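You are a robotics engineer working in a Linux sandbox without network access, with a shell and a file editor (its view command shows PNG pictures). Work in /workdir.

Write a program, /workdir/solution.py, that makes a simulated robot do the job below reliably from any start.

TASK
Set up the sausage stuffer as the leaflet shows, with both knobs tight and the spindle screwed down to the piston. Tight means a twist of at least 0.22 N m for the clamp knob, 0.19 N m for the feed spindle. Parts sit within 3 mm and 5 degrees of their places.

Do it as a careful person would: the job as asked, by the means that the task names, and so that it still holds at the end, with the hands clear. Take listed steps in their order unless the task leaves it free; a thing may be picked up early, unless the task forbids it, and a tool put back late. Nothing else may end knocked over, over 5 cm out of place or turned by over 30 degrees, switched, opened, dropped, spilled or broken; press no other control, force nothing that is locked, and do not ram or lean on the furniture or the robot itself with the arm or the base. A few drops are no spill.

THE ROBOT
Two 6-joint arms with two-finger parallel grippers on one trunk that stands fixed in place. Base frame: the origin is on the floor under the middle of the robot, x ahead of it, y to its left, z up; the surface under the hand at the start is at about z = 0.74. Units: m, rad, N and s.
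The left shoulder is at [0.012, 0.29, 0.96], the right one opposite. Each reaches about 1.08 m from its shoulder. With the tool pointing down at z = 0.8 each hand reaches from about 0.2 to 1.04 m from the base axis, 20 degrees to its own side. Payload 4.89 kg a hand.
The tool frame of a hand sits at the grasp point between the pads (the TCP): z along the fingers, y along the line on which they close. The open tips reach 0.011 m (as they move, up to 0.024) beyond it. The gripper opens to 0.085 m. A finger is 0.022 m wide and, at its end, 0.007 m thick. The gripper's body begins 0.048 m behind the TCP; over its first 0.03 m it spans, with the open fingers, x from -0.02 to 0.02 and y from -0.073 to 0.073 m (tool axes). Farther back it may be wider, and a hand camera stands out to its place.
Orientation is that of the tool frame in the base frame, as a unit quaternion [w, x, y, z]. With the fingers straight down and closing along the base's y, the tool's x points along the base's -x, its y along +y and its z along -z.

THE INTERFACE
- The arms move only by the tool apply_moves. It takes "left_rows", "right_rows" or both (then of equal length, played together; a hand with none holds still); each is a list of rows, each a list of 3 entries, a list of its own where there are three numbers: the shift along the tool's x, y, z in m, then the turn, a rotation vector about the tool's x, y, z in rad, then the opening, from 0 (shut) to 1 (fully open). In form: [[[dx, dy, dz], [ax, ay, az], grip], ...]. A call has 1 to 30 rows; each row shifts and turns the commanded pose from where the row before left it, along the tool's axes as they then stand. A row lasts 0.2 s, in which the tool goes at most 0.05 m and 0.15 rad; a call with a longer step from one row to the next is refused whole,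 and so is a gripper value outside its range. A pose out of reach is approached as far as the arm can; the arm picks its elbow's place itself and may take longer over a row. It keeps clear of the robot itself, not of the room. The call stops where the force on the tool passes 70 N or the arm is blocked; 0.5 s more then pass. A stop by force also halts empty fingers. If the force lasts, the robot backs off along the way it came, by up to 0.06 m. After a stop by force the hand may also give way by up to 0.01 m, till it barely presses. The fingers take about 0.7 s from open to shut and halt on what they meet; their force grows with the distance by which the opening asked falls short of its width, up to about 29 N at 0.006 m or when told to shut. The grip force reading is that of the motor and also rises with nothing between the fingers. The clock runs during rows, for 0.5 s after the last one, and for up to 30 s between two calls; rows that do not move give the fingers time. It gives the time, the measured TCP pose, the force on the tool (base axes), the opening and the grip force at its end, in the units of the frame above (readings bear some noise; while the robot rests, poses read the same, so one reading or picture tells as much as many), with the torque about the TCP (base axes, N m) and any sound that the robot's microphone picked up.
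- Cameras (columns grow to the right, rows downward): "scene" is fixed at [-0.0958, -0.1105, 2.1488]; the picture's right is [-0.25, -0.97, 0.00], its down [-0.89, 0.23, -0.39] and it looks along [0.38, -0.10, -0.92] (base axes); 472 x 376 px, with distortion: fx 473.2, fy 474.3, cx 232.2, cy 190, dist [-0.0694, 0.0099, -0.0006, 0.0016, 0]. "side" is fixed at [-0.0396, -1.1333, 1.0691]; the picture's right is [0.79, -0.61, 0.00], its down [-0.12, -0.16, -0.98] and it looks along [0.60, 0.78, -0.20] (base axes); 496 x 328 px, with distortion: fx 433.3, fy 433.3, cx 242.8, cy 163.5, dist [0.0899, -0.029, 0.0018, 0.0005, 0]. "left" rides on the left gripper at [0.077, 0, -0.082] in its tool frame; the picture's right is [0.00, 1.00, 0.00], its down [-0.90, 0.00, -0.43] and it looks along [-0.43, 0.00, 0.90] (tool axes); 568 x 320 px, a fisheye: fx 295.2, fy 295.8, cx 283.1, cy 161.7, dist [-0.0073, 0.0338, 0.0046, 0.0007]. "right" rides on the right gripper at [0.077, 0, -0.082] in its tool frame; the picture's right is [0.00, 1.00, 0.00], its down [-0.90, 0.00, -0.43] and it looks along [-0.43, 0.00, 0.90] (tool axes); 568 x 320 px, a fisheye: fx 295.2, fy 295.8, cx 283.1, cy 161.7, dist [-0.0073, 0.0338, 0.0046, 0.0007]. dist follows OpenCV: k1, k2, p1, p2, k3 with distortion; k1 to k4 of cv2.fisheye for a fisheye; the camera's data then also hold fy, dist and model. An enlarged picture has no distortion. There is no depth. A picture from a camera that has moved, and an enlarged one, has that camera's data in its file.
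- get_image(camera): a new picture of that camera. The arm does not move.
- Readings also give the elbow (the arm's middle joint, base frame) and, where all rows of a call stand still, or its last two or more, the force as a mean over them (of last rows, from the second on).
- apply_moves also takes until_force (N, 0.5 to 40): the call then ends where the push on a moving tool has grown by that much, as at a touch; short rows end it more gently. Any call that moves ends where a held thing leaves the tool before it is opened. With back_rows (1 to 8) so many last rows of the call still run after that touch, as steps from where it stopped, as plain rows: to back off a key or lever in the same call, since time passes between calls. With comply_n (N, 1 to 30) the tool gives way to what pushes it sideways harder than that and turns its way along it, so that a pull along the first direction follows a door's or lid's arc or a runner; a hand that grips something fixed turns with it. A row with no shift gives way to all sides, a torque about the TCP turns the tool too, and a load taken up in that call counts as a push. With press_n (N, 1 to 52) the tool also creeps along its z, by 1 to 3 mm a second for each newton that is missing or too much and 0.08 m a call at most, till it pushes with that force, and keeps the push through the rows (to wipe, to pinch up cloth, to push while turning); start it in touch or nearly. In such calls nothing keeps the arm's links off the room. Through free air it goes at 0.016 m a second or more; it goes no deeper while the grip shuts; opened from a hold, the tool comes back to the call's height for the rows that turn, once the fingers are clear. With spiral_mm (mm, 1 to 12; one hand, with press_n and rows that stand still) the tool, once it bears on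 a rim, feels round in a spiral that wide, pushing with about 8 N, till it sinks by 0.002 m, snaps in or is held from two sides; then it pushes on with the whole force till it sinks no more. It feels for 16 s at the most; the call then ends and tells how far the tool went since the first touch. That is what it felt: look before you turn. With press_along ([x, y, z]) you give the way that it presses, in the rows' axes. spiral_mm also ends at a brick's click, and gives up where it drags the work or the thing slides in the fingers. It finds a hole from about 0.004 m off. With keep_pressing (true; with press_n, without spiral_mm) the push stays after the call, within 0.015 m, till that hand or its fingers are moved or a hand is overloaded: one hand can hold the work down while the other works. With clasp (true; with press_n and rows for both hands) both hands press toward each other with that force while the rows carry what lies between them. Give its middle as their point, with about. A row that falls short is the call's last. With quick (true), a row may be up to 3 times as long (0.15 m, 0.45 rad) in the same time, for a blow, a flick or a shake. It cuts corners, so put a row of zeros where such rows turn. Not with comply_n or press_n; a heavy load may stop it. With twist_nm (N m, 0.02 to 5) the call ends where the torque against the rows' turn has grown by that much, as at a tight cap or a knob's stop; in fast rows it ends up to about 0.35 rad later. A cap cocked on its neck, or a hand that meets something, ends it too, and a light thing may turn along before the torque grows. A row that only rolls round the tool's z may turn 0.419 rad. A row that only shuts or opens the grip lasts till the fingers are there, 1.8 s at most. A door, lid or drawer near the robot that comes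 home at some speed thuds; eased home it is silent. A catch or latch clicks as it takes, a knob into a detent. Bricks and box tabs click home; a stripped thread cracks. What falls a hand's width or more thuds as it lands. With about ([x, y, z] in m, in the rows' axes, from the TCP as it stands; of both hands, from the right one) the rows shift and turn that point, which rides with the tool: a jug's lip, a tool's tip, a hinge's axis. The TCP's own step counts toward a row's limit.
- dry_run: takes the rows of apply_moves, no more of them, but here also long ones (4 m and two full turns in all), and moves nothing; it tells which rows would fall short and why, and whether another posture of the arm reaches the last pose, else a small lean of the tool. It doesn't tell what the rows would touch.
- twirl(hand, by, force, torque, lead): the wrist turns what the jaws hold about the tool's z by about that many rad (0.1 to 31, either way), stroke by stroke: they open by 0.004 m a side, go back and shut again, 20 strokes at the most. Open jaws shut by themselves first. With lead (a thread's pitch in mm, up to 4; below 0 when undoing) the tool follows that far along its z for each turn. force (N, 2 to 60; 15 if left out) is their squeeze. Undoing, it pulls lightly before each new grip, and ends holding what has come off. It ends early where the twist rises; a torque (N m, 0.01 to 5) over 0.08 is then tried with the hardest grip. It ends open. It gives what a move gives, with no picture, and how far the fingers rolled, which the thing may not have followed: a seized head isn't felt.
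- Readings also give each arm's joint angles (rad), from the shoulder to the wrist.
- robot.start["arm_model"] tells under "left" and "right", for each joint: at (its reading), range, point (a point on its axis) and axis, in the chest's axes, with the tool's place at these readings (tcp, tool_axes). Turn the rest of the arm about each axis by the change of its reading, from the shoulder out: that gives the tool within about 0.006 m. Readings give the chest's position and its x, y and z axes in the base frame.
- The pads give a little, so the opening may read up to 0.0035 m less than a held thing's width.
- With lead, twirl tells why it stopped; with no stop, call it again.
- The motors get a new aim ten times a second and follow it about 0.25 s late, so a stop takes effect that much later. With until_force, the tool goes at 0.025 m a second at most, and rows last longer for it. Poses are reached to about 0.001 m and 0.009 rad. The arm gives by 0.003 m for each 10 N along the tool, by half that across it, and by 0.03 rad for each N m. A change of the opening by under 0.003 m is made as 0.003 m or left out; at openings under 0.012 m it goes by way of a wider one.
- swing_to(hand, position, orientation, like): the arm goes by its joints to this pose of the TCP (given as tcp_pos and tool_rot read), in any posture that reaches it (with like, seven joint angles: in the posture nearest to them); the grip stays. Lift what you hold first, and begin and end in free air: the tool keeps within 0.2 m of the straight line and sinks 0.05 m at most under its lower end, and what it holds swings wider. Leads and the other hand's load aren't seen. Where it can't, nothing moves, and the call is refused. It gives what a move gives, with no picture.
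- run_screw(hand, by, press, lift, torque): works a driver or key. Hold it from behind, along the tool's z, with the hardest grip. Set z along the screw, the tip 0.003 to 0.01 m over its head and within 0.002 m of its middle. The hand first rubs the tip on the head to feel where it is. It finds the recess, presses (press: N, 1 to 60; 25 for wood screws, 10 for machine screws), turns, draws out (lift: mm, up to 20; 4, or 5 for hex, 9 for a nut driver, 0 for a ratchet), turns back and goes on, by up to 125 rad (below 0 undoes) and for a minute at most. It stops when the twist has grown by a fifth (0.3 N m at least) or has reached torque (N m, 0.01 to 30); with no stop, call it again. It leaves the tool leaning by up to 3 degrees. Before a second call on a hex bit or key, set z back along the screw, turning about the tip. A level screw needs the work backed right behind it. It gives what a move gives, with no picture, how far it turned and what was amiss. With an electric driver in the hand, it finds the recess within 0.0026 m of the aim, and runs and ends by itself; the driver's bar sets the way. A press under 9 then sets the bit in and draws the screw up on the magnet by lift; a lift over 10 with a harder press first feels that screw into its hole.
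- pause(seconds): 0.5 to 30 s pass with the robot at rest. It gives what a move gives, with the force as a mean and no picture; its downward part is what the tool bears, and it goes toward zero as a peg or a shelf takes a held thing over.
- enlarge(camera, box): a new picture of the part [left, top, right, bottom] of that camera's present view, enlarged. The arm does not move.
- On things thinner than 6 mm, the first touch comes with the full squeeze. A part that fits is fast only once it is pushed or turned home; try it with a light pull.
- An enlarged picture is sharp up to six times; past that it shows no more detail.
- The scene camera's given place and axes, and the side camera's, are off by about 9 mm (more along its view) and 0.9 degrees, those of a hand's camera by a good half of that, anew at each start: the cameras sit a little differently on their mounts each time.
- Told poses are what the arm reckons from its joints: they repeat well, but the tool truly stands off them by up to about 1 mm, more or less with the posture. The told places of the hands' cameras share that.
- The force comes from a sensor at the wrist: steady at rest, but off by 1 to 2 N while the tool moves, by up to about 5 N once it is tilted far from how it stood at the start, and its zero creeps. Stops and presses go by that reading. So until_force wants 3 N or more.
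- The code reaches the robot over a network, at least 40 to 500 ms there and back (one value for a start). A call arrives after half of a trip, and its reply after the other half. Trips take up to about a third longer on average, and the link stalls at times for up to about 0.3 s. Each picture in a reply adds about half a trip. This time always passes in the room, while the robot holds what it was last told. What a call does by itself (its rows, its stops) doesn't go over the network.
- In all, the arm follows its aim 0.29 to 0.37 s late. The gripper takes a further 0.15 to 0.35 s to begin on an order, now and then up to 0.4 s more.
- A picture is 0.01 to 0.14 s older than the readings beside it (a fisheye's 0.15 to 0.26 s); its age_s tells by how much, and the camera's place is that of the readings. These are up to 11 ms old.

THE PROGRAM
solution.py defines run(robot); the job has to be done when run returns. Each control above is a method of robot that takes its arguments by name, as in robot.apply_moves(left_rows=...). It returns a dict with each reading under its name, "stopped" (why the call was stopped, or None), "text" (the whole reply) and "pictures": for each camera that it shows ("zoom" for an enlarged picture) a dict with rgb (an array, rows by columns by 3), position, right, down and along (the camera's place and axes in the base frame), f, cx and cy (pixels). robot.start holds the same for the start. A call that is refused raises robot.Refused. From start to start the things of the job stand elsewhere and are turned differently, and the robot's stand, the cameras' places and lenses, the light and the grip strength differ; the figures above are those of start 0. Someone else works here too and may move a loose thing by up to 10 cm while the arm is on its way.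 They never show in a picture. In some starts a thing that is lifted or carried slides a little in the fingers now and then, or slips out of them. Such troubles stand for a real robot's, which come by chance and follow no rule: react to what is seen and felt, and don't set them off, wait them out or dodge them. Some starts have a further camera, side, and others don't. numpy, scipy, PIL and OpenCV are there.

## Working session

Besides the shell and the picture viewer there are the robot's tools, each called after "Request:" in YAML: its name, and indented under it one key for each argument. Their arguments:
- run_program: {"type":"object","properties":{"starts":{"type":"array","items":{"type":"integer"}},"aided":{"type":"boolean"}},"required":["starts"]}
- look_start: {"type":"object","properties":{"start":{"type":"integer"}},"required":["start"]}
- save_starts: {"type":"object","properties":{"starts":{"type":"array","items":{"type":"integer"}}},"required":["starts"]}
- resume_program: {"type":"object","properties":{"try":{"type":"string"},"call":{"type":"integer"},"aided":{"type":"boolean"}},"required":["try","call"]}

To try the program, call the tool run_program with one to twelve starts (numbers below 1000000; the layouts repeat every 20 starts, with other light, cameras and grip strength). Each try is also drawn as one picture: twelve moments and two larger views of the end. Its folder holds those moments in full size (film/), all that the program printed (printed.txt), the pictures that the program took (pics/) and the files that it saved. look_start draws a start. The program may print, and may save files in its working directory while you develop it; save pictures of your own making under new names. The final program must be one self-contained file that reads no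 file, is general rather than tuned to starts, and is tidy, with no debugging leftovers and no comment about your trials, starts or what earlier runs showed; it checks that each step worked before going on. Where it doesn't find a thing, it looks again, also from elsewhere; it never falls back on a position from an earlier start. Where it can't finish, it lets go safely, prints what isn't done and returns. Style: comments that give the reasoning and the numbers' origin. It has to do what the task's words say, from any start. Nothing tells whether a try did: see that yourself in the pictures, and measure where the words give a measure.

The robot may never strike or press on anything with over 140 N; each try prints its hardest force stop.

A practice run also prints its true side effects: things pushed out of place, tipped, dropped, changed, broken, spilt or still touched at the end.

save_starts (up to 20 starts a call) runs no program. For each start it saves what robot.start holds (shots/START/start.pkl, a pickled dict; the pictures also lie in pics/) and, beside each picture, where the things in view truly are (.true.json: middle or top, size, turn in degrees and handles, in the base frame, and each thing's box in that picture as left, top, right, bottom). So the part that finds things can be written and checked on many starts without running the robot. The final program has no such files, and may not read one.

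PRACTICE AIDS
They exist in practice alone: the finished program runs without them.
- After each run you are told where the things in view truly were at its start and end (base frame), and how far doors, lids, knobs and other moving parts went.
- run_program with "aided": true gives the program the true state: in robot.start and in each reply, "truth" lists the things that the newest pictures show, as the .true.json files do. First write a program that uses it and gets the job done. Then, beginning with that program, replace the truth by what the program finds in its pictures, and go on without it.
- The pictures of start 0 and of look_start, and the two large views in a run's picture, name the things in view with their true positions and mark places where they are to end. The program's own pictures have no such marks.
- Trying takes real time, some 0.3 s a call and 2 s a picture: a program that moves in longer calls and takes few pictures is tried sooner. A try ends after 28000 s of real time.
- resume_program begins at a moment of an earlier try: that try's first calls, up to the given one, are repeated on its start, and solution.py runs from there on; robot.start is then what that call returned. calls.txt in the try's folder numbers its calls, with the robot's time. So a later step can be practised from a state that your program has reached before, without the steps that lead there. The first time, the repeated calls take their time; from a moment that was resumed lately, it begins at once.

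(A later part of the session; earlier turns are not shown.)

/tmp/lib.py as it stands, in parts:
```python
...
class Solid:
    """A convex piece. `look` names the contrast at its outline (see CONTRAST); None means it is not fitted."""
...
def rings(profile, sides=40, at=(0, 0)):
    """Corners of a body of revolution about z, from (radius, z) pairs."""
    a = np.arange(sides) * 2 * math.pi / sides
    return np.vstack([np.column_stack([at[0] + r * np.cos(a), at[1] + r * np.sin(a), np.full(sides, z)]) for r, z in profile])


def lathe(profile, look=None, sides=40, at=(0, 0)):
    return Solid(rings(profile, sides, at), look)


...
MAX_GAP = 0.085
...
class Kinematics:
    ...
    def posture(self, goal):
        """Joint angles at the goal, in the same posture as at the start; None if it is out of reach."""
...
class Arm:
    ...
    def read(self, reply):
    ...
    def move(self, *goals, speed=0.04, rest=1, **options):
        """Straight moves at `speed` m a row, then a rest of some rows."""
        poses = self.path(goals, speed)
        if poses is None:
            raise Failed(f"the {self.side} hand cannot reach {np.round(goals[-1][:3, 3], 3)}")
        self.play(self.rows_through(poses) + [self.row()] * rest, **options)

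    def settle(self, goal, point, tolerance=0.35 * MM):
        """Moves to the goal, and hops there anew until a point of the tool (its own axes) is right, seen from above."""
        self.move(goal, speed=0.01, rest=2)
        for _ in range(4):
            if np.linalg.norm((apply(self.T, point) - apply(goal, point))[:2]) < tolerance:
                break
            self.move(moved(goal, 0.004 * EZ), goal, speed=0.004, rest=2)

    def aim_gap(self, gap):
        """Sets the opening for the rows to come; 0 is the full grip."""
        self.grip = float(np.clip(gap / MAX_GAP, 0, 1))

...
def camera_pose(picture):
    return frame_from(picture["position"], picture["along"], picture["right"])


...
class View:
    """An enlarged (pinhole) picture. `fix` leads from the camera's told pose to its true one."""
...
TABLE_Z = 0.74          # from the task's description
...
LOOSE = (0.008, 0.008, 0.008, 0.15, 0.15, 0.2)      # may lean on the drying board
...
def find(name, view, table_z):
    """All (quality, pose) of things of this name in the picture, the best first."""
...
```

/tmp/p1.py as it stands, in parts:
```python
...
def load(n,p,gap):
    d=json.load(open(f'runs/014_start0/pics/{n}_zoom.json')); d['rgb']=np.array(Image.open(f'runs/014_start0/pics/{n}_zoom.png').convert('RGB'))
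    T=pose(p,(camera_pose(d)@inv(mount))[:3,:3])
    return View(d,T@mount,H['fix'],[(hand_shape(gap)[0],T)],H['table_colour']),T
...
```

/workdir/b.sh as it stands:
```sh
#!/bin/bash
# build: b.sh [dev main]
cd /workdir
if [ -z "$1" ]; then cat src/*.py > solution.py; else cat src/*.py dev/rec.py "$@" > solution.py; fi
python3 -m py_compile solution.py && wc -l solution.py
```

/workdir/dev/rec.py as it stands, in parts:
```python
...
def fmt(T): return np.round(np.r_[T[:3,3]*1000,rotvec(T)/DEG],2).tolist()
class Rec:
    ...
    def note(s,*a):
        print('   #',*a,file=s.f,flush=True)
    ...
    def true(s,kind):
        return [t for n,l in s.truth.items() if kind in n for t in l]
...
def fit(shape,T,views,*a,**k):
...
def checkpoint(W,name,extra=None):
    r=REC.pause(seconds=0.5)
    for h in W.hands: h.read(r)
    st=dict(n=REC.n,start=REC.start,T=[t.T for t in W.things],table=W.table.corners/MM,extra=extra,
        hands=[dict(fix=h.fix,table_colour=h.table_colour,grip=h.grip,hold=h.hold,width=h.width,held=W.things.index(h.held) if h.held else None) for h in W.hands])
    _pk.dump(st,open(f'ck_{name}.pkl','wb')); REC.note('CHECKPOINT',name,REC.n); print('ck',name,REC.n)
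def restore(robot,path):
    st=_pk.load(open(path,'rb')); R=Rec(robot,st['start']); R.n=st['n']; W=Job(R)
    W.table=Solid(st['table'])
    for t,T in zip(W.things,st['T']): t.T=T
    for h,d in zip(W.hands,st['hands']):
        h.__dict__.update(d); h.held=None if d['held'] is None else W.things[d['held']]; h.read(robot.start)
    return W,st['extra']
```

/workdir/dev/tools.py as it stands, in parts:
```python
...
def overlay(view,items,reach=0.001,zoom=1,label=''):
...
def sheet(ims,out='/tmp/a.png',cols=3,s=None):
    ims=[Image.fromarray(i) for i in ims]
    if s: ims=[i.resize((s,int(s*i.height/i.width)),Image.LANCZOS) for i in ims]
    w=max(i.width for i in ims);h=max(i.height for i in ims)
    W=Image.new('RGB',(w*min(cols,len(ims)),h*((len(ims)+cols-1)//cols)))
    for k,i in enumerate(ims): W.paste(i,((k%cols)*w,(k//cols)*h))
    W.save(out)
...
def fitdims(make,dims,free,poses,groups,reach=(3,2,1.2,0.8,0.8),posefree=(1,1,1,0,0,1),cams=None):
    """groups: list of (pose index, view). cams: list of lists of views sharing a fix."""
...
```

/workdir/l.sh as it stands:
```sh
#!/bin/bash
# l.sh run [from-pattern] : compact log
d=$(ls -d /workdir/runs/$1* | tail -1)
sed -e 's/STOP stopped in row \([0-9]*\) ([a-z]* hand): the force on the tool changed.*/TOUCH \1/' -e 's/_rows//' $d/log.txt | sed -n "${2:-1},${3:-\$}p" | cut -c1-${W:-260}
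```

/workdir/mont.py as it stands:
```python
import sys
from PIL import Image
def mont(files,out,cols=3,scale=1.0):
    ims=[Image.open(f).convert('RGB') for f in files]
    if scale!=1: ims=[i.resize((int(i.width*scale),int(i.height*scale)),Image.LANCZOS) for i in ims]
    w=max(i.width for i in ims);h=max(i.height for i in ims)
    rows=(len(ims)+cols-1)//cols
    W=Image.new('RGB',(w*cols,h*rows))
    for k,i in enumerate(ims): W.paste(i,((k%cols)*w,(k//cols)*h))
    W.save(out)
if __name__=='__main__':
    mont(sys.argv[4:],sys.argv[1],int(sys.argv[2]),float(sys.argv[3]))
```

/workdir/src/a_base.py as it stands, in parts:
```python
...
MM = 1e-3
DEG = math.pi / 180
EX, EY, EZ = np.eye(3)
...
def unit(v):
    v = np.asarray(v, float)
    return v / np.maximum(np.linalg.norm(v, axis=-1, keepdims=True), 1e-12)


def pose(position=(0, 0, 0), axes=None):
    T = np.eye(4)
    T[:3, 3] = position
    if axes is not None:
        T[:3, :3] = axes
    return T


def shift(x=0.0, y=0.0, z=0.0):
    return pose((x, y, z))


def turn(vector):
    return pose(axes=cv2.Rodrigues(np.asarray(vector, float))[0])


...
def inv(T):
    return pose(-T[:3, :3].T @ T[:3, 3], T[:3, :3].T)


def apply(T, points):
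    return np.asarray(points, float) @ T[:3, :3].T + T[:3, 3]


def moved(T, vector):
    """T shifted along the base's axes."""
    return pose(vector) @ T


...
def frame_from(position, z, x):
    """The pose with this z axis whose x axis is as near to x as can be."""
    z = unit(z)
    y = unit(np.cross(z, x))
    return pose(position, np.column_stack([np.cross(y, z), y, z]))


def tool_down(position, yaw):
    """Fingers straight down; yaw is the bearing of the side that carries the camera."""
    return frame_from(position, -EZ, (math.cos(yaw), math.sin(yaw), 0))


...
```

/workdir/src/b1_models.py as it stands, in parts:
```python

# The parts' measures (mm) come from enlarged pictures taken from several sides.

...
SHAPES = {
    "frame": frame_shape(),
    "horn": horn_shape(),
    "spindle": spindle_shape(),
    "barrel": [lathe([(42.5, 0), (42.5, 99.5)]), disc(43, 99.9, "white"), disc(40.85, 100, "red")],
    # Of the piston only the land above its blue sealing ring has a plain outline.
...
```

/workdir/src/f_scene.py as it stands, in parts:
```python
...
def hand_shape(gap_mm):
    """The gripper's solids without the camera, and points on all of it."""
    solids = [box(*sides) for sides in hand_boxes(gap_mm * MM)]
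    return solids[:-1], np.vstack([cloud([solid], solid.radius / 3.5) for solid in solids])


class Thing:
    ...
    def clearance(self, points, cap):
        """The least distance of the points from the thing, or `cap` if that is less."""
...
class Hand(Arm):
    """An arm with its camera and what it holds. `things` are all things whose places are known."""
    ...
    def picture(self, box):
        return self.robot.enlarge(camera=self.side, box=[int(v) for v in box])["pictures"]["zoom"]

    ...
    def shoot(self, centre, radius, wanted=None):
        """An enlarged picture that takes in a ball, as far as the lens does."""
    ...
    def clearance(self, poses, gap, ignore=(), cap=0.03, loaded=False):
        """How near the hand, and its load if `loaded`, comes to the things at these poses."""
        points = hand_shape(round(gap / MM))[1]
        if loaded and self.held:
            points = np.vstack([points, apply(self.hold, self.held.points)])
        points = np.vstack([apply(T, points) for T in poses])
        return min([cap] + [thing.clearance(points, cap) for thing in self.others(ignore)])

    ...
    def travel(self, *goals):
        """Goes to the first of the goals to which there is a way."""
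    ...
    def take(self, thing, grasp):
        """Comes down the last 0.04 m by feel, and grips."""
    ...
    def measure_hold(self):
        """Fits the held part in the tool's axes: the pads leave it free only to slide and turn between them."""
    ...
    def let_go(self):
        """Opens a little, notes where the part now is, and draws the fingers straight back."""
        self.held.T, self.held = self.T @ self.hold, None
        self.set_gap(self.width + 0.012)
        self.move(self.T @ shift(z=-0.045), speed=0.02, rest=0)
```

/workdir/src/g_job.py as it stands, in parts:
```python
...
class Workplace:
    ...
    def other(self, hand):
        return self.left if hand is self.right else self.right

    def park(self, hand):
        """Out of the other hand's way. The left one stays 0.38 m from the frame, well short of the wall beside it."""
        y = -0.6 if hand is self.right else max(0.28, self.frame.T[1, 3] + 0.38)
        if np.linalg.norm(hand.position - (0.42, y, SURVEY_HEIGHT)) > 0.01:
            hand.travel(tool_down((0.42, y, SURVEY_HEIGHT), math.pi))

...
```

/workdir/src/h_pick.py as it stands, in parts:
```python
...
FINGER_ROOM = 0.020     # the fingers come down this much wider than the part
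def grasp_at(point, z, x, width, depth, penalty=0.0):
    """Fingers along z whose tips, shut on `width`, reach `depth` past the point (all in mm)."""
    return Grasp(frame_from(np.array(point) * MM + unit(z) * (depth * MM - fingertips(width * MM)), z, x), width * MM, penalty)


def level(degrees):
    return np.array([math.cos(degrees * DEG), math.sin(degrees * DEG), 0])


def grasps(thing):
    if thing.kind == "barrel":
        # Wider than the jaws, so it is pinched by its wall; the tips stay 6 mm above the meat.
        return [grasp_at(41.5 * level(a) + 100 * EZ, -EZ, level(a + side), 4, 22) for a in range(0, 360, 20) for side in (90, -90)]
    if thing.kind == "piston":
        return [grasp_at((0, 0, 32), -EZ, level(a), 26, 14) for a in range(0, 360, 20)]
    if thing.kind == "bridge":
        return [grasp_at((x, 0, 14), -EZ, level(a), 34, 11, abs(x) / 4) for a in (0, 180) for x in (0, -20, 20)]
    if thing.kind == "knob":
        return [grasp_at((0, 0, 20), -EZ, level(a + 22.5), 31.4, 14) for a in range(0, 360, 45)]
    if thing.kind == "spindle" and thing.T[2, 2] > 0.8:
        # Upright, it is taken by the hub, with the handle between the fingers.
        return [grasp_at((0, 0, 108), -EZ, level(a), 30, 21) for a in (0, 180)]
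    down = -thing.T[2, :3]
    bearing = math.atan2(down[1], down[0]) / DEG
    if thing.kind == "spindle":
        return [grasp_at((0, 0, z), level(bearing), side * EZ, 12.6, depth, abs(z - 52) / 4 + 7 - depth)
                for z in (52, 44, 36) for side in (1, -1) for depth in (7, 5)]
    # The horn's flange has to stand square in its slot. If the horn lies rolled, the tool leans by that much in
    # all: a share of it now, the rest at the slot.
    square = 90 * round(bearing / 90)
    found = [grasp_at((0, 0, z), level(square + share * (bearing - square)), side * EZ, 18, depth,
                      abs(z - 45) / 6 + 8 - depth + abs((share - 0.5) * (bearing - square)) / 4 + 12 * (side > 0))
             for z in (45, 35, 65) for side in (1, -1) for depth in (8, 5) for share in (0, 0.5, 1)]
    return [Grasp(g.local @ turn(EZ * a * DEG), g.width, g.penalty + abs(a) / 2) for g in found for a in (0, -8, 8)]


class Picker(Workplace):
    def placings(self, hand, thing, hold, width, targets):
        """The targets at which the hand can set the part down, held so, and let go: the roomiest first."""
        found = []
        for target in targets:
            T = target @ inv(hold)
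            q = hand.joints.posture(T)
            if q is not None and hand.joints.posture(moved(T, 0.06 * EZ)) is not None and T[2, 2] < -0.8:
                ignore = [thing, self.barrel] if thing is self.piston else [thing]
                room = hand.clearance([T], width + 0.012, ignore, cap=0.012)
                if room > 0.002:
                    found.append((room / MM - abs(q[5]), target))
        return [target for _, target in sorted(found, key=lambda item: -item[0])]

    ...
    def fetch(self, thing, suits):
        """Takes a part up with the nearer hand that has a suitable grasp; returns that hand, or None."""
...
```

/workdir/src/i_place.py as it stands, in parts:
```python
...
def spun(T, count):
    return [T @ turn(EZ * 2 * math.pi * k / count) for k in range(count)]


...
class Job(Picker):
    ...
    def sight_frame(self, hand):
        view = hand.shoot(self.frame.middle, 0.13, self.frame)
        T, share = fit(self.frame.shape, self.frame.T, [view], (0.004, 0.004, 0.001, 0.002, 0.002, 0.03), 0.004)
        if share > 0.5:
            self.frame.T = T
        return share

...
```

```bash
cd /workdir && W=600 ./l.sh 017 | cut -c1-520
```

```text
214 mv right=14 t=578.5 p=[0.4132,-0.2434,0.9471] F=[-0.34,0.53,0.04] M=[-0.09,-0.05,-0.01] gap=0.0447 g=0.0 q6=-2.365  
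   # fit 215 run 0.61 d [-0.66, -0.22, 3.41, -0.0, 0.0, 0.33]
   # fit 215 run 0.61 d [-0.71, -0.07, 3.38, -0.0, 0.0, -14.25]
   # fit 215 run 0.61 d [-0.68, 0.14, 3.41, 0.0, 0.0, 14.9]
216 mv right=2 t=580.1 p=[0.4132,-0.2434,0.9471] F=[-0.5,0.6,-0.2] M=[-0.08,-0.07,-0.01] gap=0.0447 g=0.0 q6=-2.374  
217 mv right=3 t=582.2 p=[0.4135,-0.243,0.9472] F=[0.28,1.89,-0.25] M=[-0.06,-0.1,0.0] gap=0.0313 g=28.9 q6=-2.374  
218 mv right=4 t=583.8 p=[0.4136,-0.2429,0.9472] F=[3.73,1.07,0.44] M=[-0.12,-0.04,0.02] gap=0.0313 g=28.8 q6=-2.169  
219 mv right=4 t=585.4 p=[0.4136,-0.2429,0.9471] F=[4.64,3.23,0.13] M=[0.05,0.0,0.03] gap=0.0313 g=28.7 q6=-1.974  
220 mv right=4 t=587.0 p=[0.4137,-0.2429,0.9471] F=[4.85,3.39,-0.25] M=[0.03,0.04,0.0] gap=0.0313 g=28.8 q6=-1.775  
221 mv right=4 t=588.6 p=[0.4137,-0.2429,0.947] F=[4.39,3.8,-0.41] M=[-0.02,-0.02,0.04] gap=0.0313 g=29.0 q6=-1.571  
222 mv right=4 t=590.2 p=[0.4138,-0.2429,0.947] F=[5.35,3.82,0.05] M=[-0.01,0.28,0.12] gap=0.0313 g=29.1 q6=-1.379  
223 mv right=4 t=591.8 p=[0.4138,-0.243,0.947] F=[5.06,2.81,0.08] M=[0.04,0.04,0.29] gap=0.0313 g=28.5 q6=-1.183  
224 mv right=4 t=593.4 p=[0.4137,-0.2432,0.947] F=[3.63,1.88,-0.2] M=[0.25,0.14,0.47] gap=0.0315 g=29.1 q6=-0.99  
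225 mv right=4 t=595.0 p=[0.4135,-0.2431,0.9469] F=[2.81,-0.58,-0.13] M=[0.15,-0.01,0.5] gap=0.0323 g=28.1 q6=-0.787  
226 mv right=4 t=596.6 p=[0.4133,-0.2433,0.9468] F=[0.14,-0.58,-0.08] M=[-0.09,-0.08,0.37] gap=0.0336 g=28.9 q6=-0.583  
227 mv right=4 t=598.2 p=[0.4132,-0.2432,0.9468] F=[-0.07,0.17,0.52] M=[0.19,0.11,0.13] gap=0.0336 g=28.3 q6=-0.372  
228 mv right=4 t=599.8 p=[0.4132,-0.2432,0.9468] F=[-0.76,0.29,0.36] M=[0.12,-0.02,-0.06] gap=0.0323 g=29.0 q6=-0.169  
229 mv right=4 t=601.4 p=[0.413,-0.2431,0.9468] F=[-0.53,-0.41,0.68] M=[0.05,-0.07,0.57] gap=0.0323 g=28.3 q6=0.016  
230 mv right=4 t=603.0 p=[0.4131,-0.2429,0.9466] F=[-0.57,-0.75,0.22] M=[0.0,-0.1,0.24] gap=0.0336 g=29.0 q6=0.22  
231 mv right=4 t=604.6 p=[0.4128,-0.2427,0.9466] F=[-0.42,0.17,0.53] M=[0.15,-0.12,0.2] gap=0.0336 g=28.7 q6=0.424  
232 mv right=4 t=606.2 p=[0.4128,-0.2425,0.9467] F=[0.72,3.46,0.04] M=[0.0,-0.06,-0.14] gap=0.0319 g=28.6 q6=0.635  
233 mv right=4 t=607.8 p=[0.4127,-0.2422,0.9467] F=[-0.38,3.54,0.71] M=[0.16,-0.2,0.42] gap=0.0323 g=28.5 q6=0.812  
234 mv right=4 t=609.5 p=[0.413,-0.2423,0.9466] F=[1.39,3.58,0.55] M=[-0.09,0.07,0.33] gap=0.0336 g=28.5 q6=1.018  
235 mv right=4 t=611.1 p=[0.4137,-0.2429,0.9466] F=[1.62,2.47,0.2] M=[-0.07,0.07,0.11] gap=0.0336 g=28.7 q6=1.225  
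236 mv right=4 t=612.7 p=[0.4137,-0.2431,0.9467] F=[2.61,1.04,0.25] M=[0.06,-0.12,-0.08] gap=0.0319 g=28.8 q6=1.436  
237 mv right=4 t=614.3 p=[0.4136,-0.2424,0.9467] F=[2.43,1.74,0.04] M=[0.13,-0.05,0.41] gap=0.0323 g=28.5 q6=1.618  
238 mv right=4 t=615.9 p=[0.4136,-0.2427,0.9466] F=[3.41,1.1,0.44] M=[-0.06,-0.32,0.33] gap=0.0336 g=29.0 q6=1.826  
239 mv right=4 t=617.5 p=[0.4135,-0.2431,0.9466] F=[3.82,-0.02,0.25] M=[0.06,-0.01,0.23] gap=0.0336 g=29.2 q6=2.025  
240 mv right=4 t=619.1 p=[0.4133,-0.2433,0.9467] F=[3.3,-0.9,0.53] M=[0.05,0.09,-0.09] gap=0.0319 g=28.6 q6=2.238  
241 mv right=4 t=620.7 p=[0.4134,-0.2432,0.9467] F=[0.19,-0.48,0.61] M=[-0.23,-0.2,0.46] gap=0.0323 g=28.6 q6=2.419  
242 mv right=3 t=622.5 p=[0.4134,-0.2432,0.9467] F=[-0.59,0.03,0.6] M=[-0.05,-0.09,-0.02] gap=0.0443 g=0.1 q6=2.429  
   # [{'name': 'clamp knob', 'centre': [0.48, -0.534, 0.75], 'size': [0.034, 0.034, 0.02], 'yaw': 2.0, 'tilt': 0, 'foot_top_z': [0.74, 0.76]}, {'name': 'clamp knob', 'centre': [0.414, -0.243, 0.926], 'size': [0.034, 0.034, 0.02], 'yaw': -148.0, 'tilt': 0, 'foot_top_z': [0.916, 0.936]}]
```

```bash
cd /workdir
python3 - <<'E'
def sub(path,a,b,cnt=1):
    s=open(path).read(); assert a in s,(path,a); open(path,'w').write(s.replace(a,b,cnt))
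sub('/workdir/src/h_pick.py','''    def placings(self, hand, thing, hold, width, targets):
        """The targets at which the hand can set the part down, held so, and let go: the roomiest first."""
''','''    def placings(self, hand, thing, hold, width, targets):
        """The targets at which the hand can set the part down, held so, and let go: the roomiest first.

        The last joint should then be near its middle, or for a screw near its lower end, with a long stroke ahead.
        """
        wrist = -2.6 if thing.kind in ("knob", "spindle") else 0.0
''')
sub('/workdir/src/h_pick.py',"room / MM - abs(q[5]), target","room / MM - abs(q[5] - wrist), target")
sub('/workdir/src/h_pick.py','''    if thing.kind == "spindle" and thing.T[2, 2] > 0.8:
        # Upright, it is taken by the hub, with the handle between the fingers.
        return [grasp_at((0, 0, 108), -EZ, level(a), 30, 21) for a in (0, 180)]
''','')
sub('/workdir/src/h_pick.py','''def grasps(thing):
''','''# The spindle is screwed in by its hub, with the handle between the fingers. Turned by 35 degrees, the handle
# leaves the camera a view of the screw and is about to bear on the pads' edges, which drive it when they slip.
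HUB_GRASPS = [grasp_at((0, 0, 108), -EZ, level(a - 35), 30, 21) for a in (0, 180)]


def grasps(thing):
''')
s=open('/workdir/src/i_place.py').read()
s+='''
    def meeting(self, giver, hold):
        """Where the spindle can change hands: its pose and the other hand's grasp, or None.

        It leans 45 degrees toward the taker, so each tool leans in from its own side and no wrist comes near the table.
        """
        taker, side = self.other(giver), 1 if giver is self.right else -1
        lean = frame_from((0, 0, 0), (0, side, 1), (0, side, -1)) @ inv(frame_from((0, 0, 0.05), EZ, inv(hold)[:3, 2]))
        spots = [np.array([x, y, TABLE_Z + 0.22]) for x in (0.5, 0.6, 0.7) for y in (-0.24, -0.12, 0, 0.12)]
        for spot in sorted(spots, key=lambda p: -min(np.linalg.norm(p - self.frame.middle), 0.25) - 0.1 * p[1] * -side):
            T = moved(lean, spot)
            if giver.joints.posture(T @ inv(hold)) is not None and giver.clearance([T @ inv(hold)], 0.03, [self.spindle]) >= 0.03:
                for grasp in HUB_GRASPS:
                    if all(taker.joints.posture(T @ grasp.local @ shift(z=z)) is not None for z in (0, -0.1)):
                        return T, grasp
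        return None

    def hand_over(self, giver):
        taker = self.other(giver)
        T, grasp = self.meeting(giver, giver.hold)
        giver.travel(T @ inv(giver.hold))
        giver.measure_hold()
        self.spindle.T = giver.T @ giver.hold
        taker.aim_gap(grasp.width + FINGER_ROOM)
        taker.travel(self.spindle.T @ grasp.local @ shift(z=-0.1))
        taker.take(self.spindle, grasp)
        giver.let_go()
        self.park(giver)
        return taker
'''
open('/workdir/src/i_place.py','w').write(s)
E
cat > dev/m_t3.py <<'E'

def run(robot):
    W,_=restore(robot,'/workdir/runs/015_start0/ck_bridge.pkl'); R=REC
    g=W.fetch(W.spindle,lambda h,g: W.meeting(h,inv(g.local)) is not None)
    R.note(fmt(g.hold)); g.measure_hold(); R.note(fmt(g.hold))
    hand=W.hand_over(g); R.note(fmt(hand.hold)); hand.measure_hold(); R.note(fmt(hand.hold))
    tg=W.placings(hand,W.spindle,hand.hold,hand.width,spun(W.frame.T@shift(z=0.176),18))[0]
    hand.travel(moved(tg@inv(hand.hold),0.012*EZ)); hand.measure_hold(); R.note(fmt(hand.hold))
    seat=inv(W.frame.T)@tg; W.sight_frame(hand)
    hand.settle(moved(W.frame.T@seat@inv(hand.hold),0.0025*EZ),hand.hold[:3,3])
    checkpoint(W,'spindle',seat)
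    goal=W.frame.T@seat@inv(hand.hold)
    hand.move(moved(goal,-0.015*EZ),speed=0.0007,until_force=4,rest=0)
    hand.measure_hold(); R.note('in frame',fmt(inv(W.frame.T)@hand.T@hand.hold))
    checkpoint(W,'spindle_in',seat)
E
./b.sh dev/m_t3.py
```

```text
1395 solution.py
```

Request:
resume_program:
  try: "015_start0"
  call: 190
  aided: true

```text
start 0: the program crashed; ended at 362 s after 5 calls; force stops 0; side effects: none; picture: runs/018_start0/film.png
truly, at the start (base frame, m): stuffer frame middle [0.484, -0.242, 0.834], turned 177.0 degrees; stuffing horn middle [0.328, -0.534, 0.753], turned -136.0 degrees; filled barrel middle [0.449, -0.044, 0.79], turned -145.0 degrees; piston middle [0.674, -0.023, 0.756], turned 47.0 degrees; bridge middle [0.417, 0.116, 0.747], turned 37.0 degrees; clamp knob middle [0.48, -0.534, 0.75], turned 2.0 degrees; clamp knob middle [0.318, -0.238, 0.75], turned -114.0 degrees; feed spindle middle [0.35, -0.424, 0.766], turned -168.0 degrees; drying board middle [0.436, -0.427, 0.759], turned -97.0 degrees; leaflet middle [0.74, -0.588, 0.873], turned -92.0 degrees
truly, at the end (base frame, m): stuffer frame middle [0.484, -0.242, 0.834], turned 177.0 degrees; stuffing horn middle [0.491, -0.121, 0.774], turned 177.0 degrees; filled barrel middle [0.483, -0.247, 0.842], turned -171.0 degrees; piston middle [0.482, -0.247, 0.88], turned 24.0 degrees; bridge middle [0.485, -0.248, 0.909], turned -3.0 degrees; clamp knob middle [0.48, -0.534, 0.75], turned 2.0 degrees; clamp knob middle [0.318, -0.238, 0.75], turned -114.0 degrees; feed spindle middle [0.35, -0.424, 0.766], turned -168.0 degrees; drying board middle [0.436, -0.427, 0.759], turned -97.0 degrees; leaflet middle [0.74, -0.588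, 0.873], turned -92.0 degrees
Traceback (most recent call last):
  File "solution.py", line 1384, in run
    g=W.fetch(W.spindle,lambda h,g: W.meeting(h,inv(g.local)) is not None)
  File "solution.py", line 1153, in fetch
    self.pick(hand, thing, suits)
    ~~~~~~~~~^^^^^^^^^^^^^^^^^^^^
  File "solution.py", line 1138, in pick
    hand.travel(thing.T @ best_grasp().local @ shift(z=-0.05))
                          ~~~~~~~~~~^^
  File "solution.py", line 1134, in best_grasp
    raise Failed(f"the {hand.side} hand finds no hold on the {thing.kind}")
<run_path>.Failed: the right hand finds no hold on the spindle
```

```bash
cd /workdir && W=600 ./l.sh 018 | cut -c1-420; python3 mont.py /tmp/a.png 4 0.7 runs/018_start0/ov/*.jpg
```

```text
192 mv left=20 t=358.2 p=[0.4209,0.281,1.1986] F=[-0.02,0.04,0.06] M=[0.03,0.02,-0.01] gap=0.0456 g=0.1 q6=0.005  
194 mv right=14 t=362.1 p=[0.3431,-0.427,0.9092] F=[0.25,0.05,0.29] M=[0.0,0.05,0.02] gap=0.0853 g=0.1 q6=-0.492  
   # fit 195 check 0.62 d [-8.33, 9.01, 4.17, 4.09, -0.9, -17.1]
   # fit 195 check 0.62 d [0.28, 0.65, 0.21, 1.05, -0.35, -1.92]
```

```bash
cd /workdir && ls runs/018_start0/pics; python3 mont.py /tmp/a.png 2 1 runs/018_start0/ov/*.jpg runs/018_start0/pics/*.png
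```

```text
232_zoom.json
232_zoom.png
```

View /tmp/a.png

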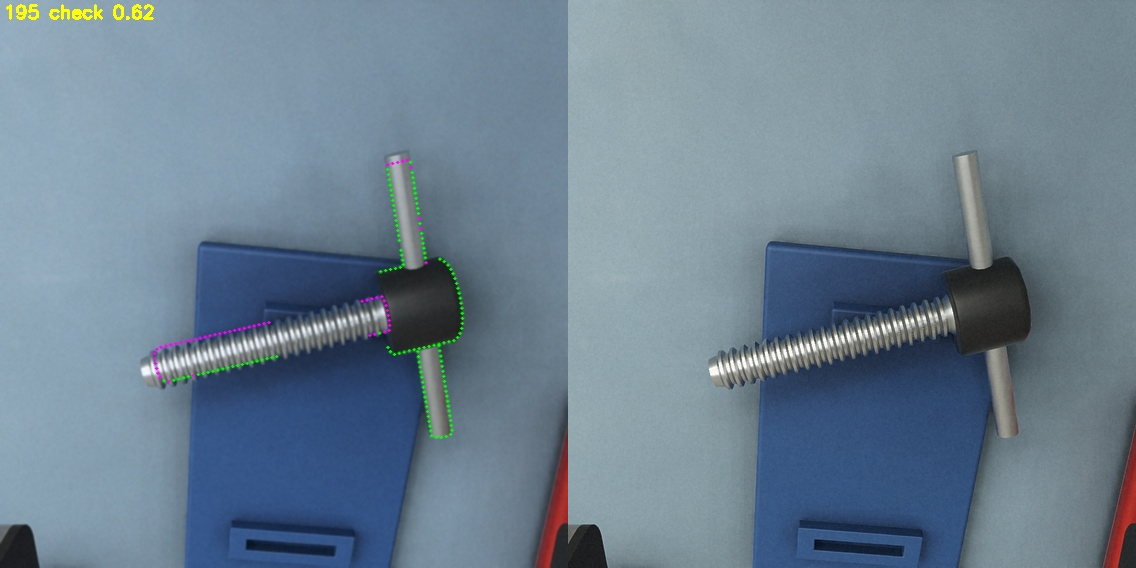

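```bash
cd /workdir && python3 - <<'E'
import json,numpy as np
for k in range(20):
    T={}
    for c in ('scene','side','left','right'):
        try:
            for t in json.load(open(f'shots/{k}/pics/000_{c}.true.json'))['things']: T[t['name']]=t
        except FileNotFoundError: pass
    b=T['drying board']; a=np.radians(b['yaw']); R=np.array([[np.cos(a),np.sin(a)],[-np.sin(a),np.cos(a)]])
    o=[]
    for n in ('feed spindle','stuffing horn'):
        t=T.get(n)
        o.append(f"{t['centre']} yaw {t['yaw']:5.0f} tilt {t['tilt']:3} ft {t['foot_top_z']} rel {np.round(R@(np.array(t['centre'])-b['centre'])[:2]*1000)}" if t else 'none')
    print(k,*o,sep=' | ')
E
python3 - <<'E'
from PIL import Image
im=Image.open('/workdir/runs/018_start0/pics/232_zoom.png').crop((120,220,480,420)).resize((1440,800),Image.BICUBIC); im.save('/tmp/a.png')
E
```

```text
0 | [0.35, -0.424, 0.766] yaw  -168 tilt  94 ft [0.747, 0.784] rel [  8. -86.] | [0.328, -0.534, 0.753] yaw  -136 tilt   5 ft [0.73, 0.776] rel [119. -94.]
1 | [0.388, -0.388, 0.752] yaw    63 tilt  84 ft [0.724, 0.779] rel [ 218. -112.] | [0.409, -0.116, 0.757] yaw    38 tilt   1 ft [0.738, 0.776] rel [-54. -91.]
2 | [0.71, -0.095, 0.755] yaw    24 tilt  90 ft [0.732, 0.778] rel [-25. 110.] | [0.448, -0.008, 0.753] yaw   -86 tilt   5 ft [0.73, 0.776] rel [-112. -152.]
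3 | [0.61, -0.09, 0.752] yaw  -121 tilt  84 ft [0.724, 0.779] rel [-179.  -10.] | [0.595, -0.278, 0.762] yaw  -115 tilt   4 ft [0.74, 0.784] rel [ 9. -2.]
4 | [0.558, -0.026, 0.752] yaw   163 tilt  84 ft [0.724, 0.779] rel [-194.  -92.] | [0.617, -0.302, 0.753] yaw   -88 tilt   5 ft [0.73, 0.776] rel [ 82. -33.]
5 | [0.663, -0.356, 0.752] yaw    62 tilt  84 ft [0.72, 0.784] rel [162. -43.] | [0.742, -0.166, 0.763] yaw   -79 tilt   3 ft [0.743, 0.784] rel [-31.  29.]
6 | [0.771, -0.081, 0.755] yaw  -156 tilt  90 ft [0.74, 0.77] rel [-83.  60.] | [0.652, -0.138, 0.761] yaw    50 tilt   5 ft [0.738, 0.784] rel [ -8. -49.]
7 | [0.752, -0.178, 0.752] yaw   -78 tilt  84 ft [0.724, 0.779] rel [-67.  52.] | [0.669, -0.443, 0.753] yaw   153 tilt   5 ft [0.73, 0.776] rel [198. -31.]
8 | [0.515, -0.392, 0.752] yaw    93 tilt  84 ft [0.732, 0.772] rel [ 122. -135.] | [0.655, -0.432, 0.753] yaw   141 tilt   5 ft [0.73, 0.776] rel [162.   5.]
9 | [0.855, -0.118, 0.752] yaw  -124 tilt  84 ft [0.732, 0.772] rel [-169.  264.] | [0.701, -0.216, 0.755] yaw    85 tilt  17 ft [0.726, 0.784] rel [-60. 117.]
10 | [0.641, -0.033, 0.752] yaw    80 tilt  84 ft [0.732, 0.772] rel [-87. 141.] | [0.624, 0.096, 0.753] yaw    77 tilt   5 ft [0.73, 0.776] rel [-216.  124.]
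11 | [0.668, -0.473, 0.752] yaw   116 tilt  84 ft [0.724, 0.779] rel [253.  68.] | [0.78, -0.089, 0.753] yaw    89 tilt   5 ft [0.73, 0.776] rel [-131.  180.]
12 | [0.453, 0.051, 0.752] yaw   -68 tilt  84 ft [0.732, 0.772] rel [-171.  -97.] | [0.724, -0.228, 0.753] yaw    21 tilt   5 ft [0.73, 0.776] rel [108. 174.]
13 | [0.753, -0.269, 0.752] yaw    -2 tilt  84 ft [0.72, 0.783] rel [ 14. 141.] | [0.525, -0.09, 0.753] yaw  -173 tilt   5 ft [0.73, 0.776] rel [-218.  -33.]
14 | [0.74, -0.336, 0.752] yaw    88 tilt  84 ft [0.724, 0.779] rel [124. 104.] | [0.571, -0.243, 0.758] yaw   -27 tilt   9 ft [0.732, 0.784] rel [ 34. -66.]
15 | [0.766, -0.312, 0.752] yaw   -96 tilt  84 ft [0.72, 0.783] rel [142. 116.] | [0.585, -0.336, 0.753] yaw   -92 tilt   5 ft [0.73, 0.776] rel [166. -65.]
16 | [0.634, -0.301, 0.755] yaw    23 tilt  90 ft [0.74, 0.77] rel [ 81. -66.] | [0.626, -0.386, 0.753] yaw    89 tilt   5 ft [0.73, 0.776] rel [166. -74.]
17 | [0.649, -0.236, 0.756] yaw  -134 tilt  79 ft [0.724, 0.789] rel [-10. 119.] | [0.458, -0.282, 0.766] yaw    88 tilt  15 ft [0.74, 0.791] rel [  5. -77.]
18 | [0.579, -0.176, 0.755] yaw   -76 tilt  80 ft [0.713, 0.797] rel [-20. 152.] | [0.373, 0.052, 0.753] yaw  -146 tilt   5 ft [0.73, 0.776] rel [-244.  -58.]
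19 | [0.526, -0.373, 0.752] yaw    94 tilt  84 ft [0.724, 0.779] rel [203. -24.] | [0.699, -0.052, 0.753] yaw  -141 tilt   5 ft [0.73, 0.776] rel [-118.  149.]
```

View /tmp/a.png

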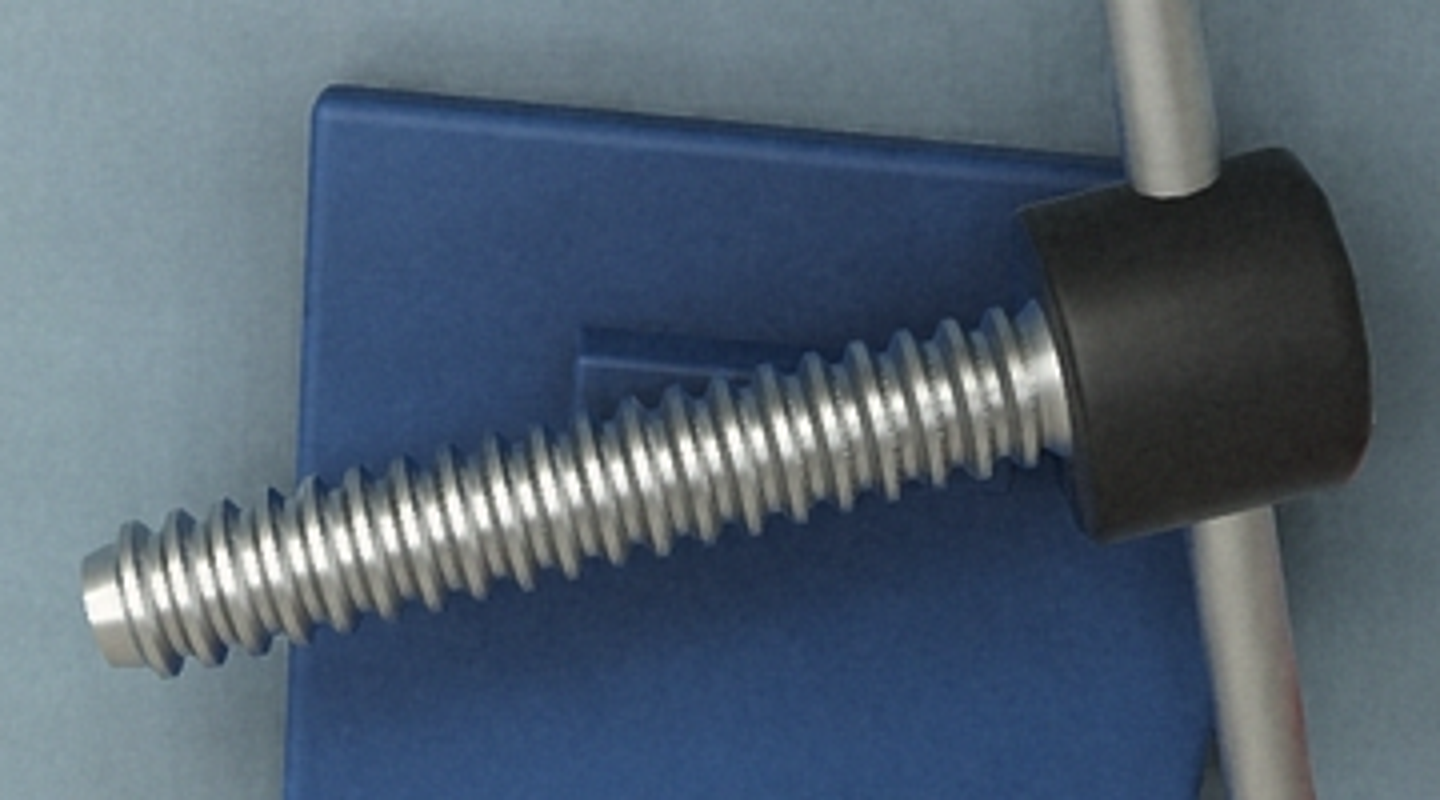

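```bash
cd /workdir && cat >> dev/rec.py <<'E'
_view=Hand.view
def _logged_view(s,picture):
    v=_view(s,picture)
    with open('views.pkl','ab') as f:
        _pk.dump(dict(n=REC.n,key=(tuple(np.round(picture['position'],4)),round(picture['cx'],1),round(picture['cy'],1)),told=v.told,fix=s.fix,tc=s.table_colour,T=s.T,gap=s.gap,hold=s.hold,side=s.side,things=[t.T for t in s.things],truth=dict(REC.truth)),f)
    return v
Hand.view=_logged_view
E
cat >> dev/tools.py <<'E'
KINDS=("frame", "board", "barrel", "bridge", "piston", "horn", "spindle", "knob", "knob", "leaflet")
def metas(run):
    d=sorted(glob.glob(f'/workdir/runs/{run}*'))[-1]; out={}; files={}
    for f in sorted(glob.glob(d+'/pics/*zoom.json')):
        j=json.load(open(f)); files.setdefault((tuple(np.round(j['position'],4)),round(j['cx'],1),round(j['cy'],1)),[]).append(f)
    with open(d+'/views.pkl','rb') as f:
        while True:
            try: m=pickle.load(f)
            except EOFError: break
            l=files.get(m['key'],[]); m['file']=l.pop(0) if l else None; out[m['n']]=m
    return out
def loadview(m):
    d=json.load(open(m['file'])); d['rgb']=np.array(Image.open(m['file'][:-4]+'png').convert('RGB'))
    return View(d,m['told'],m['fix'],[(hand_shape(round(m['gap']/MM))[0],m['T'])],m['tc'])
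E
cat > /tmp/p2.py <<'E'
exec(open('/workdir/dev/tools.py').read())
st=pickle.load(open('runs/015_start0/ck_bridge.pkl','rb')); H=st['hands'][1]
s0=st['start']; T0=pose(s0['right_tcp_pos'],Rotation.from_quat(np.roll(s0['right_tool_rot'],-1)).as_matrix()); mount=inv(T0)@camera_pose(s0['pictures']['right'])
d=json.load(open(f'runs/018_start0/pics/232_zoom.json')); d['rgb']=np.array(Image.open(f'runs/018_start0/pics/232_zoom.png').convert('RGB'))
Tt=pose([0.3431,-0.427,0.9092],(camera_pose(d)@inv(mount))[:3,:3]); v=View(d,Tt@mount,H['fix'],[(hand_shape(85)[0],Tt)],H['table_colour'])
sh=SHAPES['spindle']; P=st['T'][6]
def rep(T): return np.r_[apply(T,[0,0,.054])*1000, np.degrees(np.arcsin(T[2,2])), np.degrees(np.arcsin(T[2,0]))]
print(rep(P)); ims=[]
T=P
for k in range(4):
    T,s=fit(sh,T,[v],LOOSE,0.012 if k==0 else 0.005); print(rep(T),s)
ims.append(overlay(v,[(sh,T)]))
for q,T in find('spindle',v,0.74): print('find',q,rep(T))
for fr in ((0.02,0.02,0.02,0.2,0.2,0.3),):
    T=P
    for k in range(2):
        T,s=fit(sh,T,[v],fr,0.012 if k==0 else 0.005); print(rep(T),s)
ims.append(overlay(v,[(sh,T)]))
sheet(ims,cols=2)
E
python3 /tmp/p2.py
```

```text
[ 343.82  -427.756  749.292   -0.55    10.598]
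[ 353.401 -421.665  752.313   -4.61    -6.656] 0.5269709543568465
[ 353.223 -421.665  752.679   -5.36    -8.038] 0.5349794238683128
[ 353.171 -421.68   752.836   -5.555   -8.308] 0.5596707818930041
[ 353.209 -421.639  752.733   -5.791   -8.67 ] 0.5785123966942148
find 0.41545358 [ 353.533 -421.533  751.727   -4.821   -8.025]
[ 353.225 -421.724  752.779   -5.16    -7.711] 0.5541666666666667
[ 353.458 -421.359  751.949   -6.843   -9.832] 0.6033755274261603
```

```bash
cd /workdir && cat >> /tmp/p2.py <<'E'
print('multi')
T1,s=fit(sh,P,[v],LOOSE,0.012); ray=unit(v.T[:3,3]-apply(T1,[0,0,.054])); ims=[]
for d in (-6,0,6,12,18,24):
    T,s=fit(sh,moved(T1,ray*d*MM),[v],LOOSE,0.004); print(d,rep(T),s)
    if d in(0,12): ims.append(overlay(v,[(sh,T)],zoom=2)[250:950,220:1000])
sheet(ims,cols=2)
E
python3 /tmp/p2.py | tail -7
```

```text
multi
-6 [ 353.553 -421.458  751.706   -5.326   -8.266] 0.5375
0 [ 353.21  -421.678  752.727   -5.339   -8.021] 0.5349794238683128
6 [ 352.61  -422.115  754.525   -5.343   -7.692] 0.5573770491803278
12 [ 352.512 -422.127  754.795   -5.855   -8.057] 0.5655737704918032
18 [ 350.989 -423.469  759.498   -5.191   -6.445] 0.5020242914979757
24 [ 350.81  -423.493  759.877   -5.804   -6.911] 0.5060728744939271
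```

View /tmp/a.png

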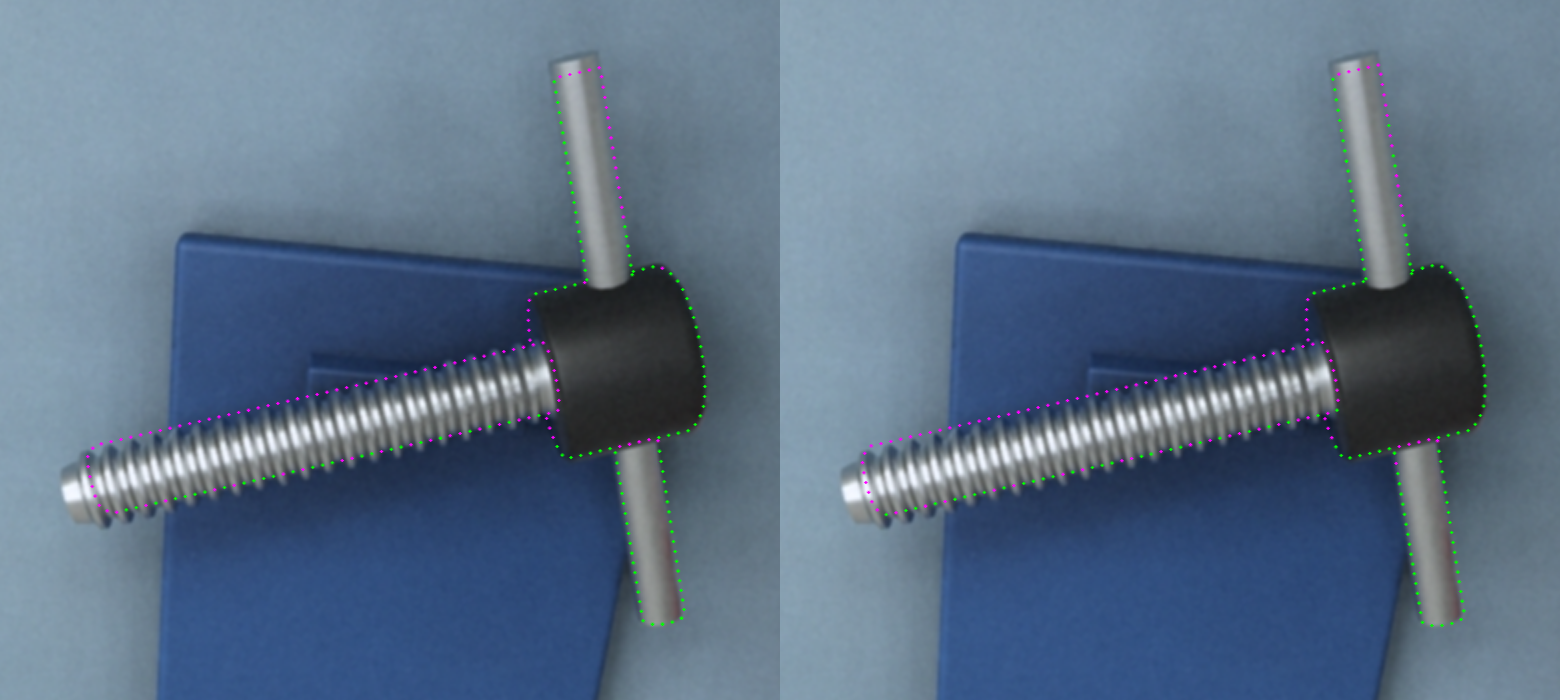

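```bash
cd /workdir && cat > dev/m_t3.py <<'E'

def run(robot):
    W,_=restore(robot,'/workdir/runs/015_start0/ck_bridge.pkl'); R=REC
    W.park(W.left); h=W.right; h.aim_gap(MAX_GAP); c=np.array([0.35,-0.424,0.766])
    for d,yaw,off in ((0.12,180,0),(0.12,90,0),(0.12,10,0),(0.12,-90,0),(0.07,190,0),(0.07,100,0),(0.12,-90,0.06),(0.12,90,0.06)):
        try: h.travel(tool_down(c+d*EZ+off*level(yaw),yaw*DEG))
        except Failed as e: print(e); continue
        h.shoot(c,0.085)
E
./b.sh dev/m_t3.py
```

```text
1395 solution.py
```

Request:
resume_program:
  try: "015_start0"
  call: 190
  aided: true

```text
start 0: the program ran to its end; ended at 404 s after 27 calls; force stops 0; side effects: none; picture: runs/019_start0/film.png
truly, at the start (base frame, m): stuffer frame middle [0.484, -0.242, 0.834], turned 177.0 degrees; stuffing horn middle [0.328, -0.534, 0.753], turned -136.0 degrees; filled barrel middle [0.449, -0.044, 0.79], turned -145.0 degrees; piston middle [0.674, -0.023, 0.756], turned 47.0 degrees; bridge middle [0.417, 0.116, 0.747], turned 37.0 degrees; clamp knob middle [0.48, -0.534, 0.75], turned 2.0 degrees; clamp knob middle [0.318, -0.238, 0.75], turned -114.0 degrees; feed spindle middle [0.35, -0.424, 0.766], turned -168.0 degrees; drying board middle [0.436, -0.427, 0.759], turned -97.0 degrees; leaflet middle [0.74, -0.588, 0.873], turned -92.0 degrees
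truly, at the end (base frame, m): stuffer frame middle [0.484, -0.242, 0.834], turned 177.0 degrees; stuffing horn middle [0.491, -0.121, 0.774], turned 177.0 degrees; filled barrel middle [0.483, -0.247, 0.842], turned -171.0 degrees; piston middle [0.482, -0.247, 0.88], turned 24.0 degrees; bridge middle [0.485, -0.248, 0.909], turned -3.0 degrees; clamp knob middle [0.48, -0.534, 0.75], turned 2.0 degrees; clamp knob middle [0.318, -0.238, 0.75], turned -114.0 degrees; feed spindle middle [0.35, -0.424, 0.766], turned -168.0 degrees; drying board middle [0.436, -0.427, 0.759], turned -97.0 degrees; leaflet middle [0.74, -0.588, 0.873], turned -92.0 degrees
```

```bash
cd /workdir && cat > /tmp/p3.py <<'E'
exec(open('/workdir/dev/tools.py').read())
M=metas('019'); V=[loadview(m) for m in M.values()]
def make(rs=5.4,rh=15,h0=86,h1=108,c=1.5,zb=97.5,lb=50,rb=4,rt=4.8):
    bar = rings([(rb, 0)], 16)[:, :2]
    return [lathe([(rh-1,h0),(rh, h0+1), (rh, h1-c), (rh-c, h1)], "black"), lathe([(rt, 0), (rs, 3), (rs, h0)], "steel", 24),
            *(Solid([(side * x, y, zb + z) for x in (rh-1, lb) for y, z in bar], "steel") for side in (-1, 1))]
m=list(M.values())[0]; P=m['things'][6]; P=moved(P,np.array([.35,-.424,.766])-apply(P,[0,0,.054]))@turn(EZ*-0.3)
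def rep(T): return np.r_[apply(T,[0,0,.054])*1000, np.degrees(np.arcsin(T[2,2])), np.degrees(np.arcsin(T[2,0]))]
T,s=fit(make(),P,V,LOOSE,0.008); print(rep(T),s)
D=dict(rs=5.4,rh=15,h0=86,h1=108,c=1.5,zb=97.5,lb=50,rb=4,rt=4.8)
d,ps=fitdims(make,D,['rs','rh','h0','h1','c','zb','lb','rb'],[T],[(0,v) for v in V],posefree=(1,1,1,1,1,1),reach=(2,1.5,1,0.8))
print(rep(ps[0])); sh=make(**d)
for v in V:
    T,s=fit(sh,ps[0],[v],LOOSE,0.004); print(rep(T),s)
sheet([overlay(v,[(sh,ps[0])]) for v in V[:6]],cols=3)
E
python3 /tmp/p3.py
```

```text
[ 349.778 -424.535  765.06    -4.119   -0.579] 0.4576271186440678
median res 0.7176118803704412 n 1989
{'rs': 4.44, 'rh': 14.31, 'h0': 83.24, 'h1': 106.47, 'c': 2.13, 'zb': 96.05, 'lb': 49.95, 'rb': 3.15, 'rt': 4.8}
[ 349.519 -423.178  767.451   -4.875   -0.255]
[ 349.408 -423.323  767.838   -4.669   -0.244] 0.7604562737642585
[ 349.496 -423.358  766.892   -4.286    0.483] 0.8576779026217228
[ 349.83  -423.358  768.225   -4.859   -0.746] 0.8237547892720306
[ 349.584 -423.042  766.92    -4.281   -0.465] 0.8167330677290837
[ 349.249 -423.371  767.951   -4.37    -0.091] 0.803088803088803
[ 349.752 -423.32   766.239   -4.445    0.622] 0.8264150943396227
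[ 349.129 -423.026  768.712   -7.076   -0.707] 0.7907949790794979
[ 349.123 -423.595  766.324   -4.311    0.998] 0.8031496062992126
```

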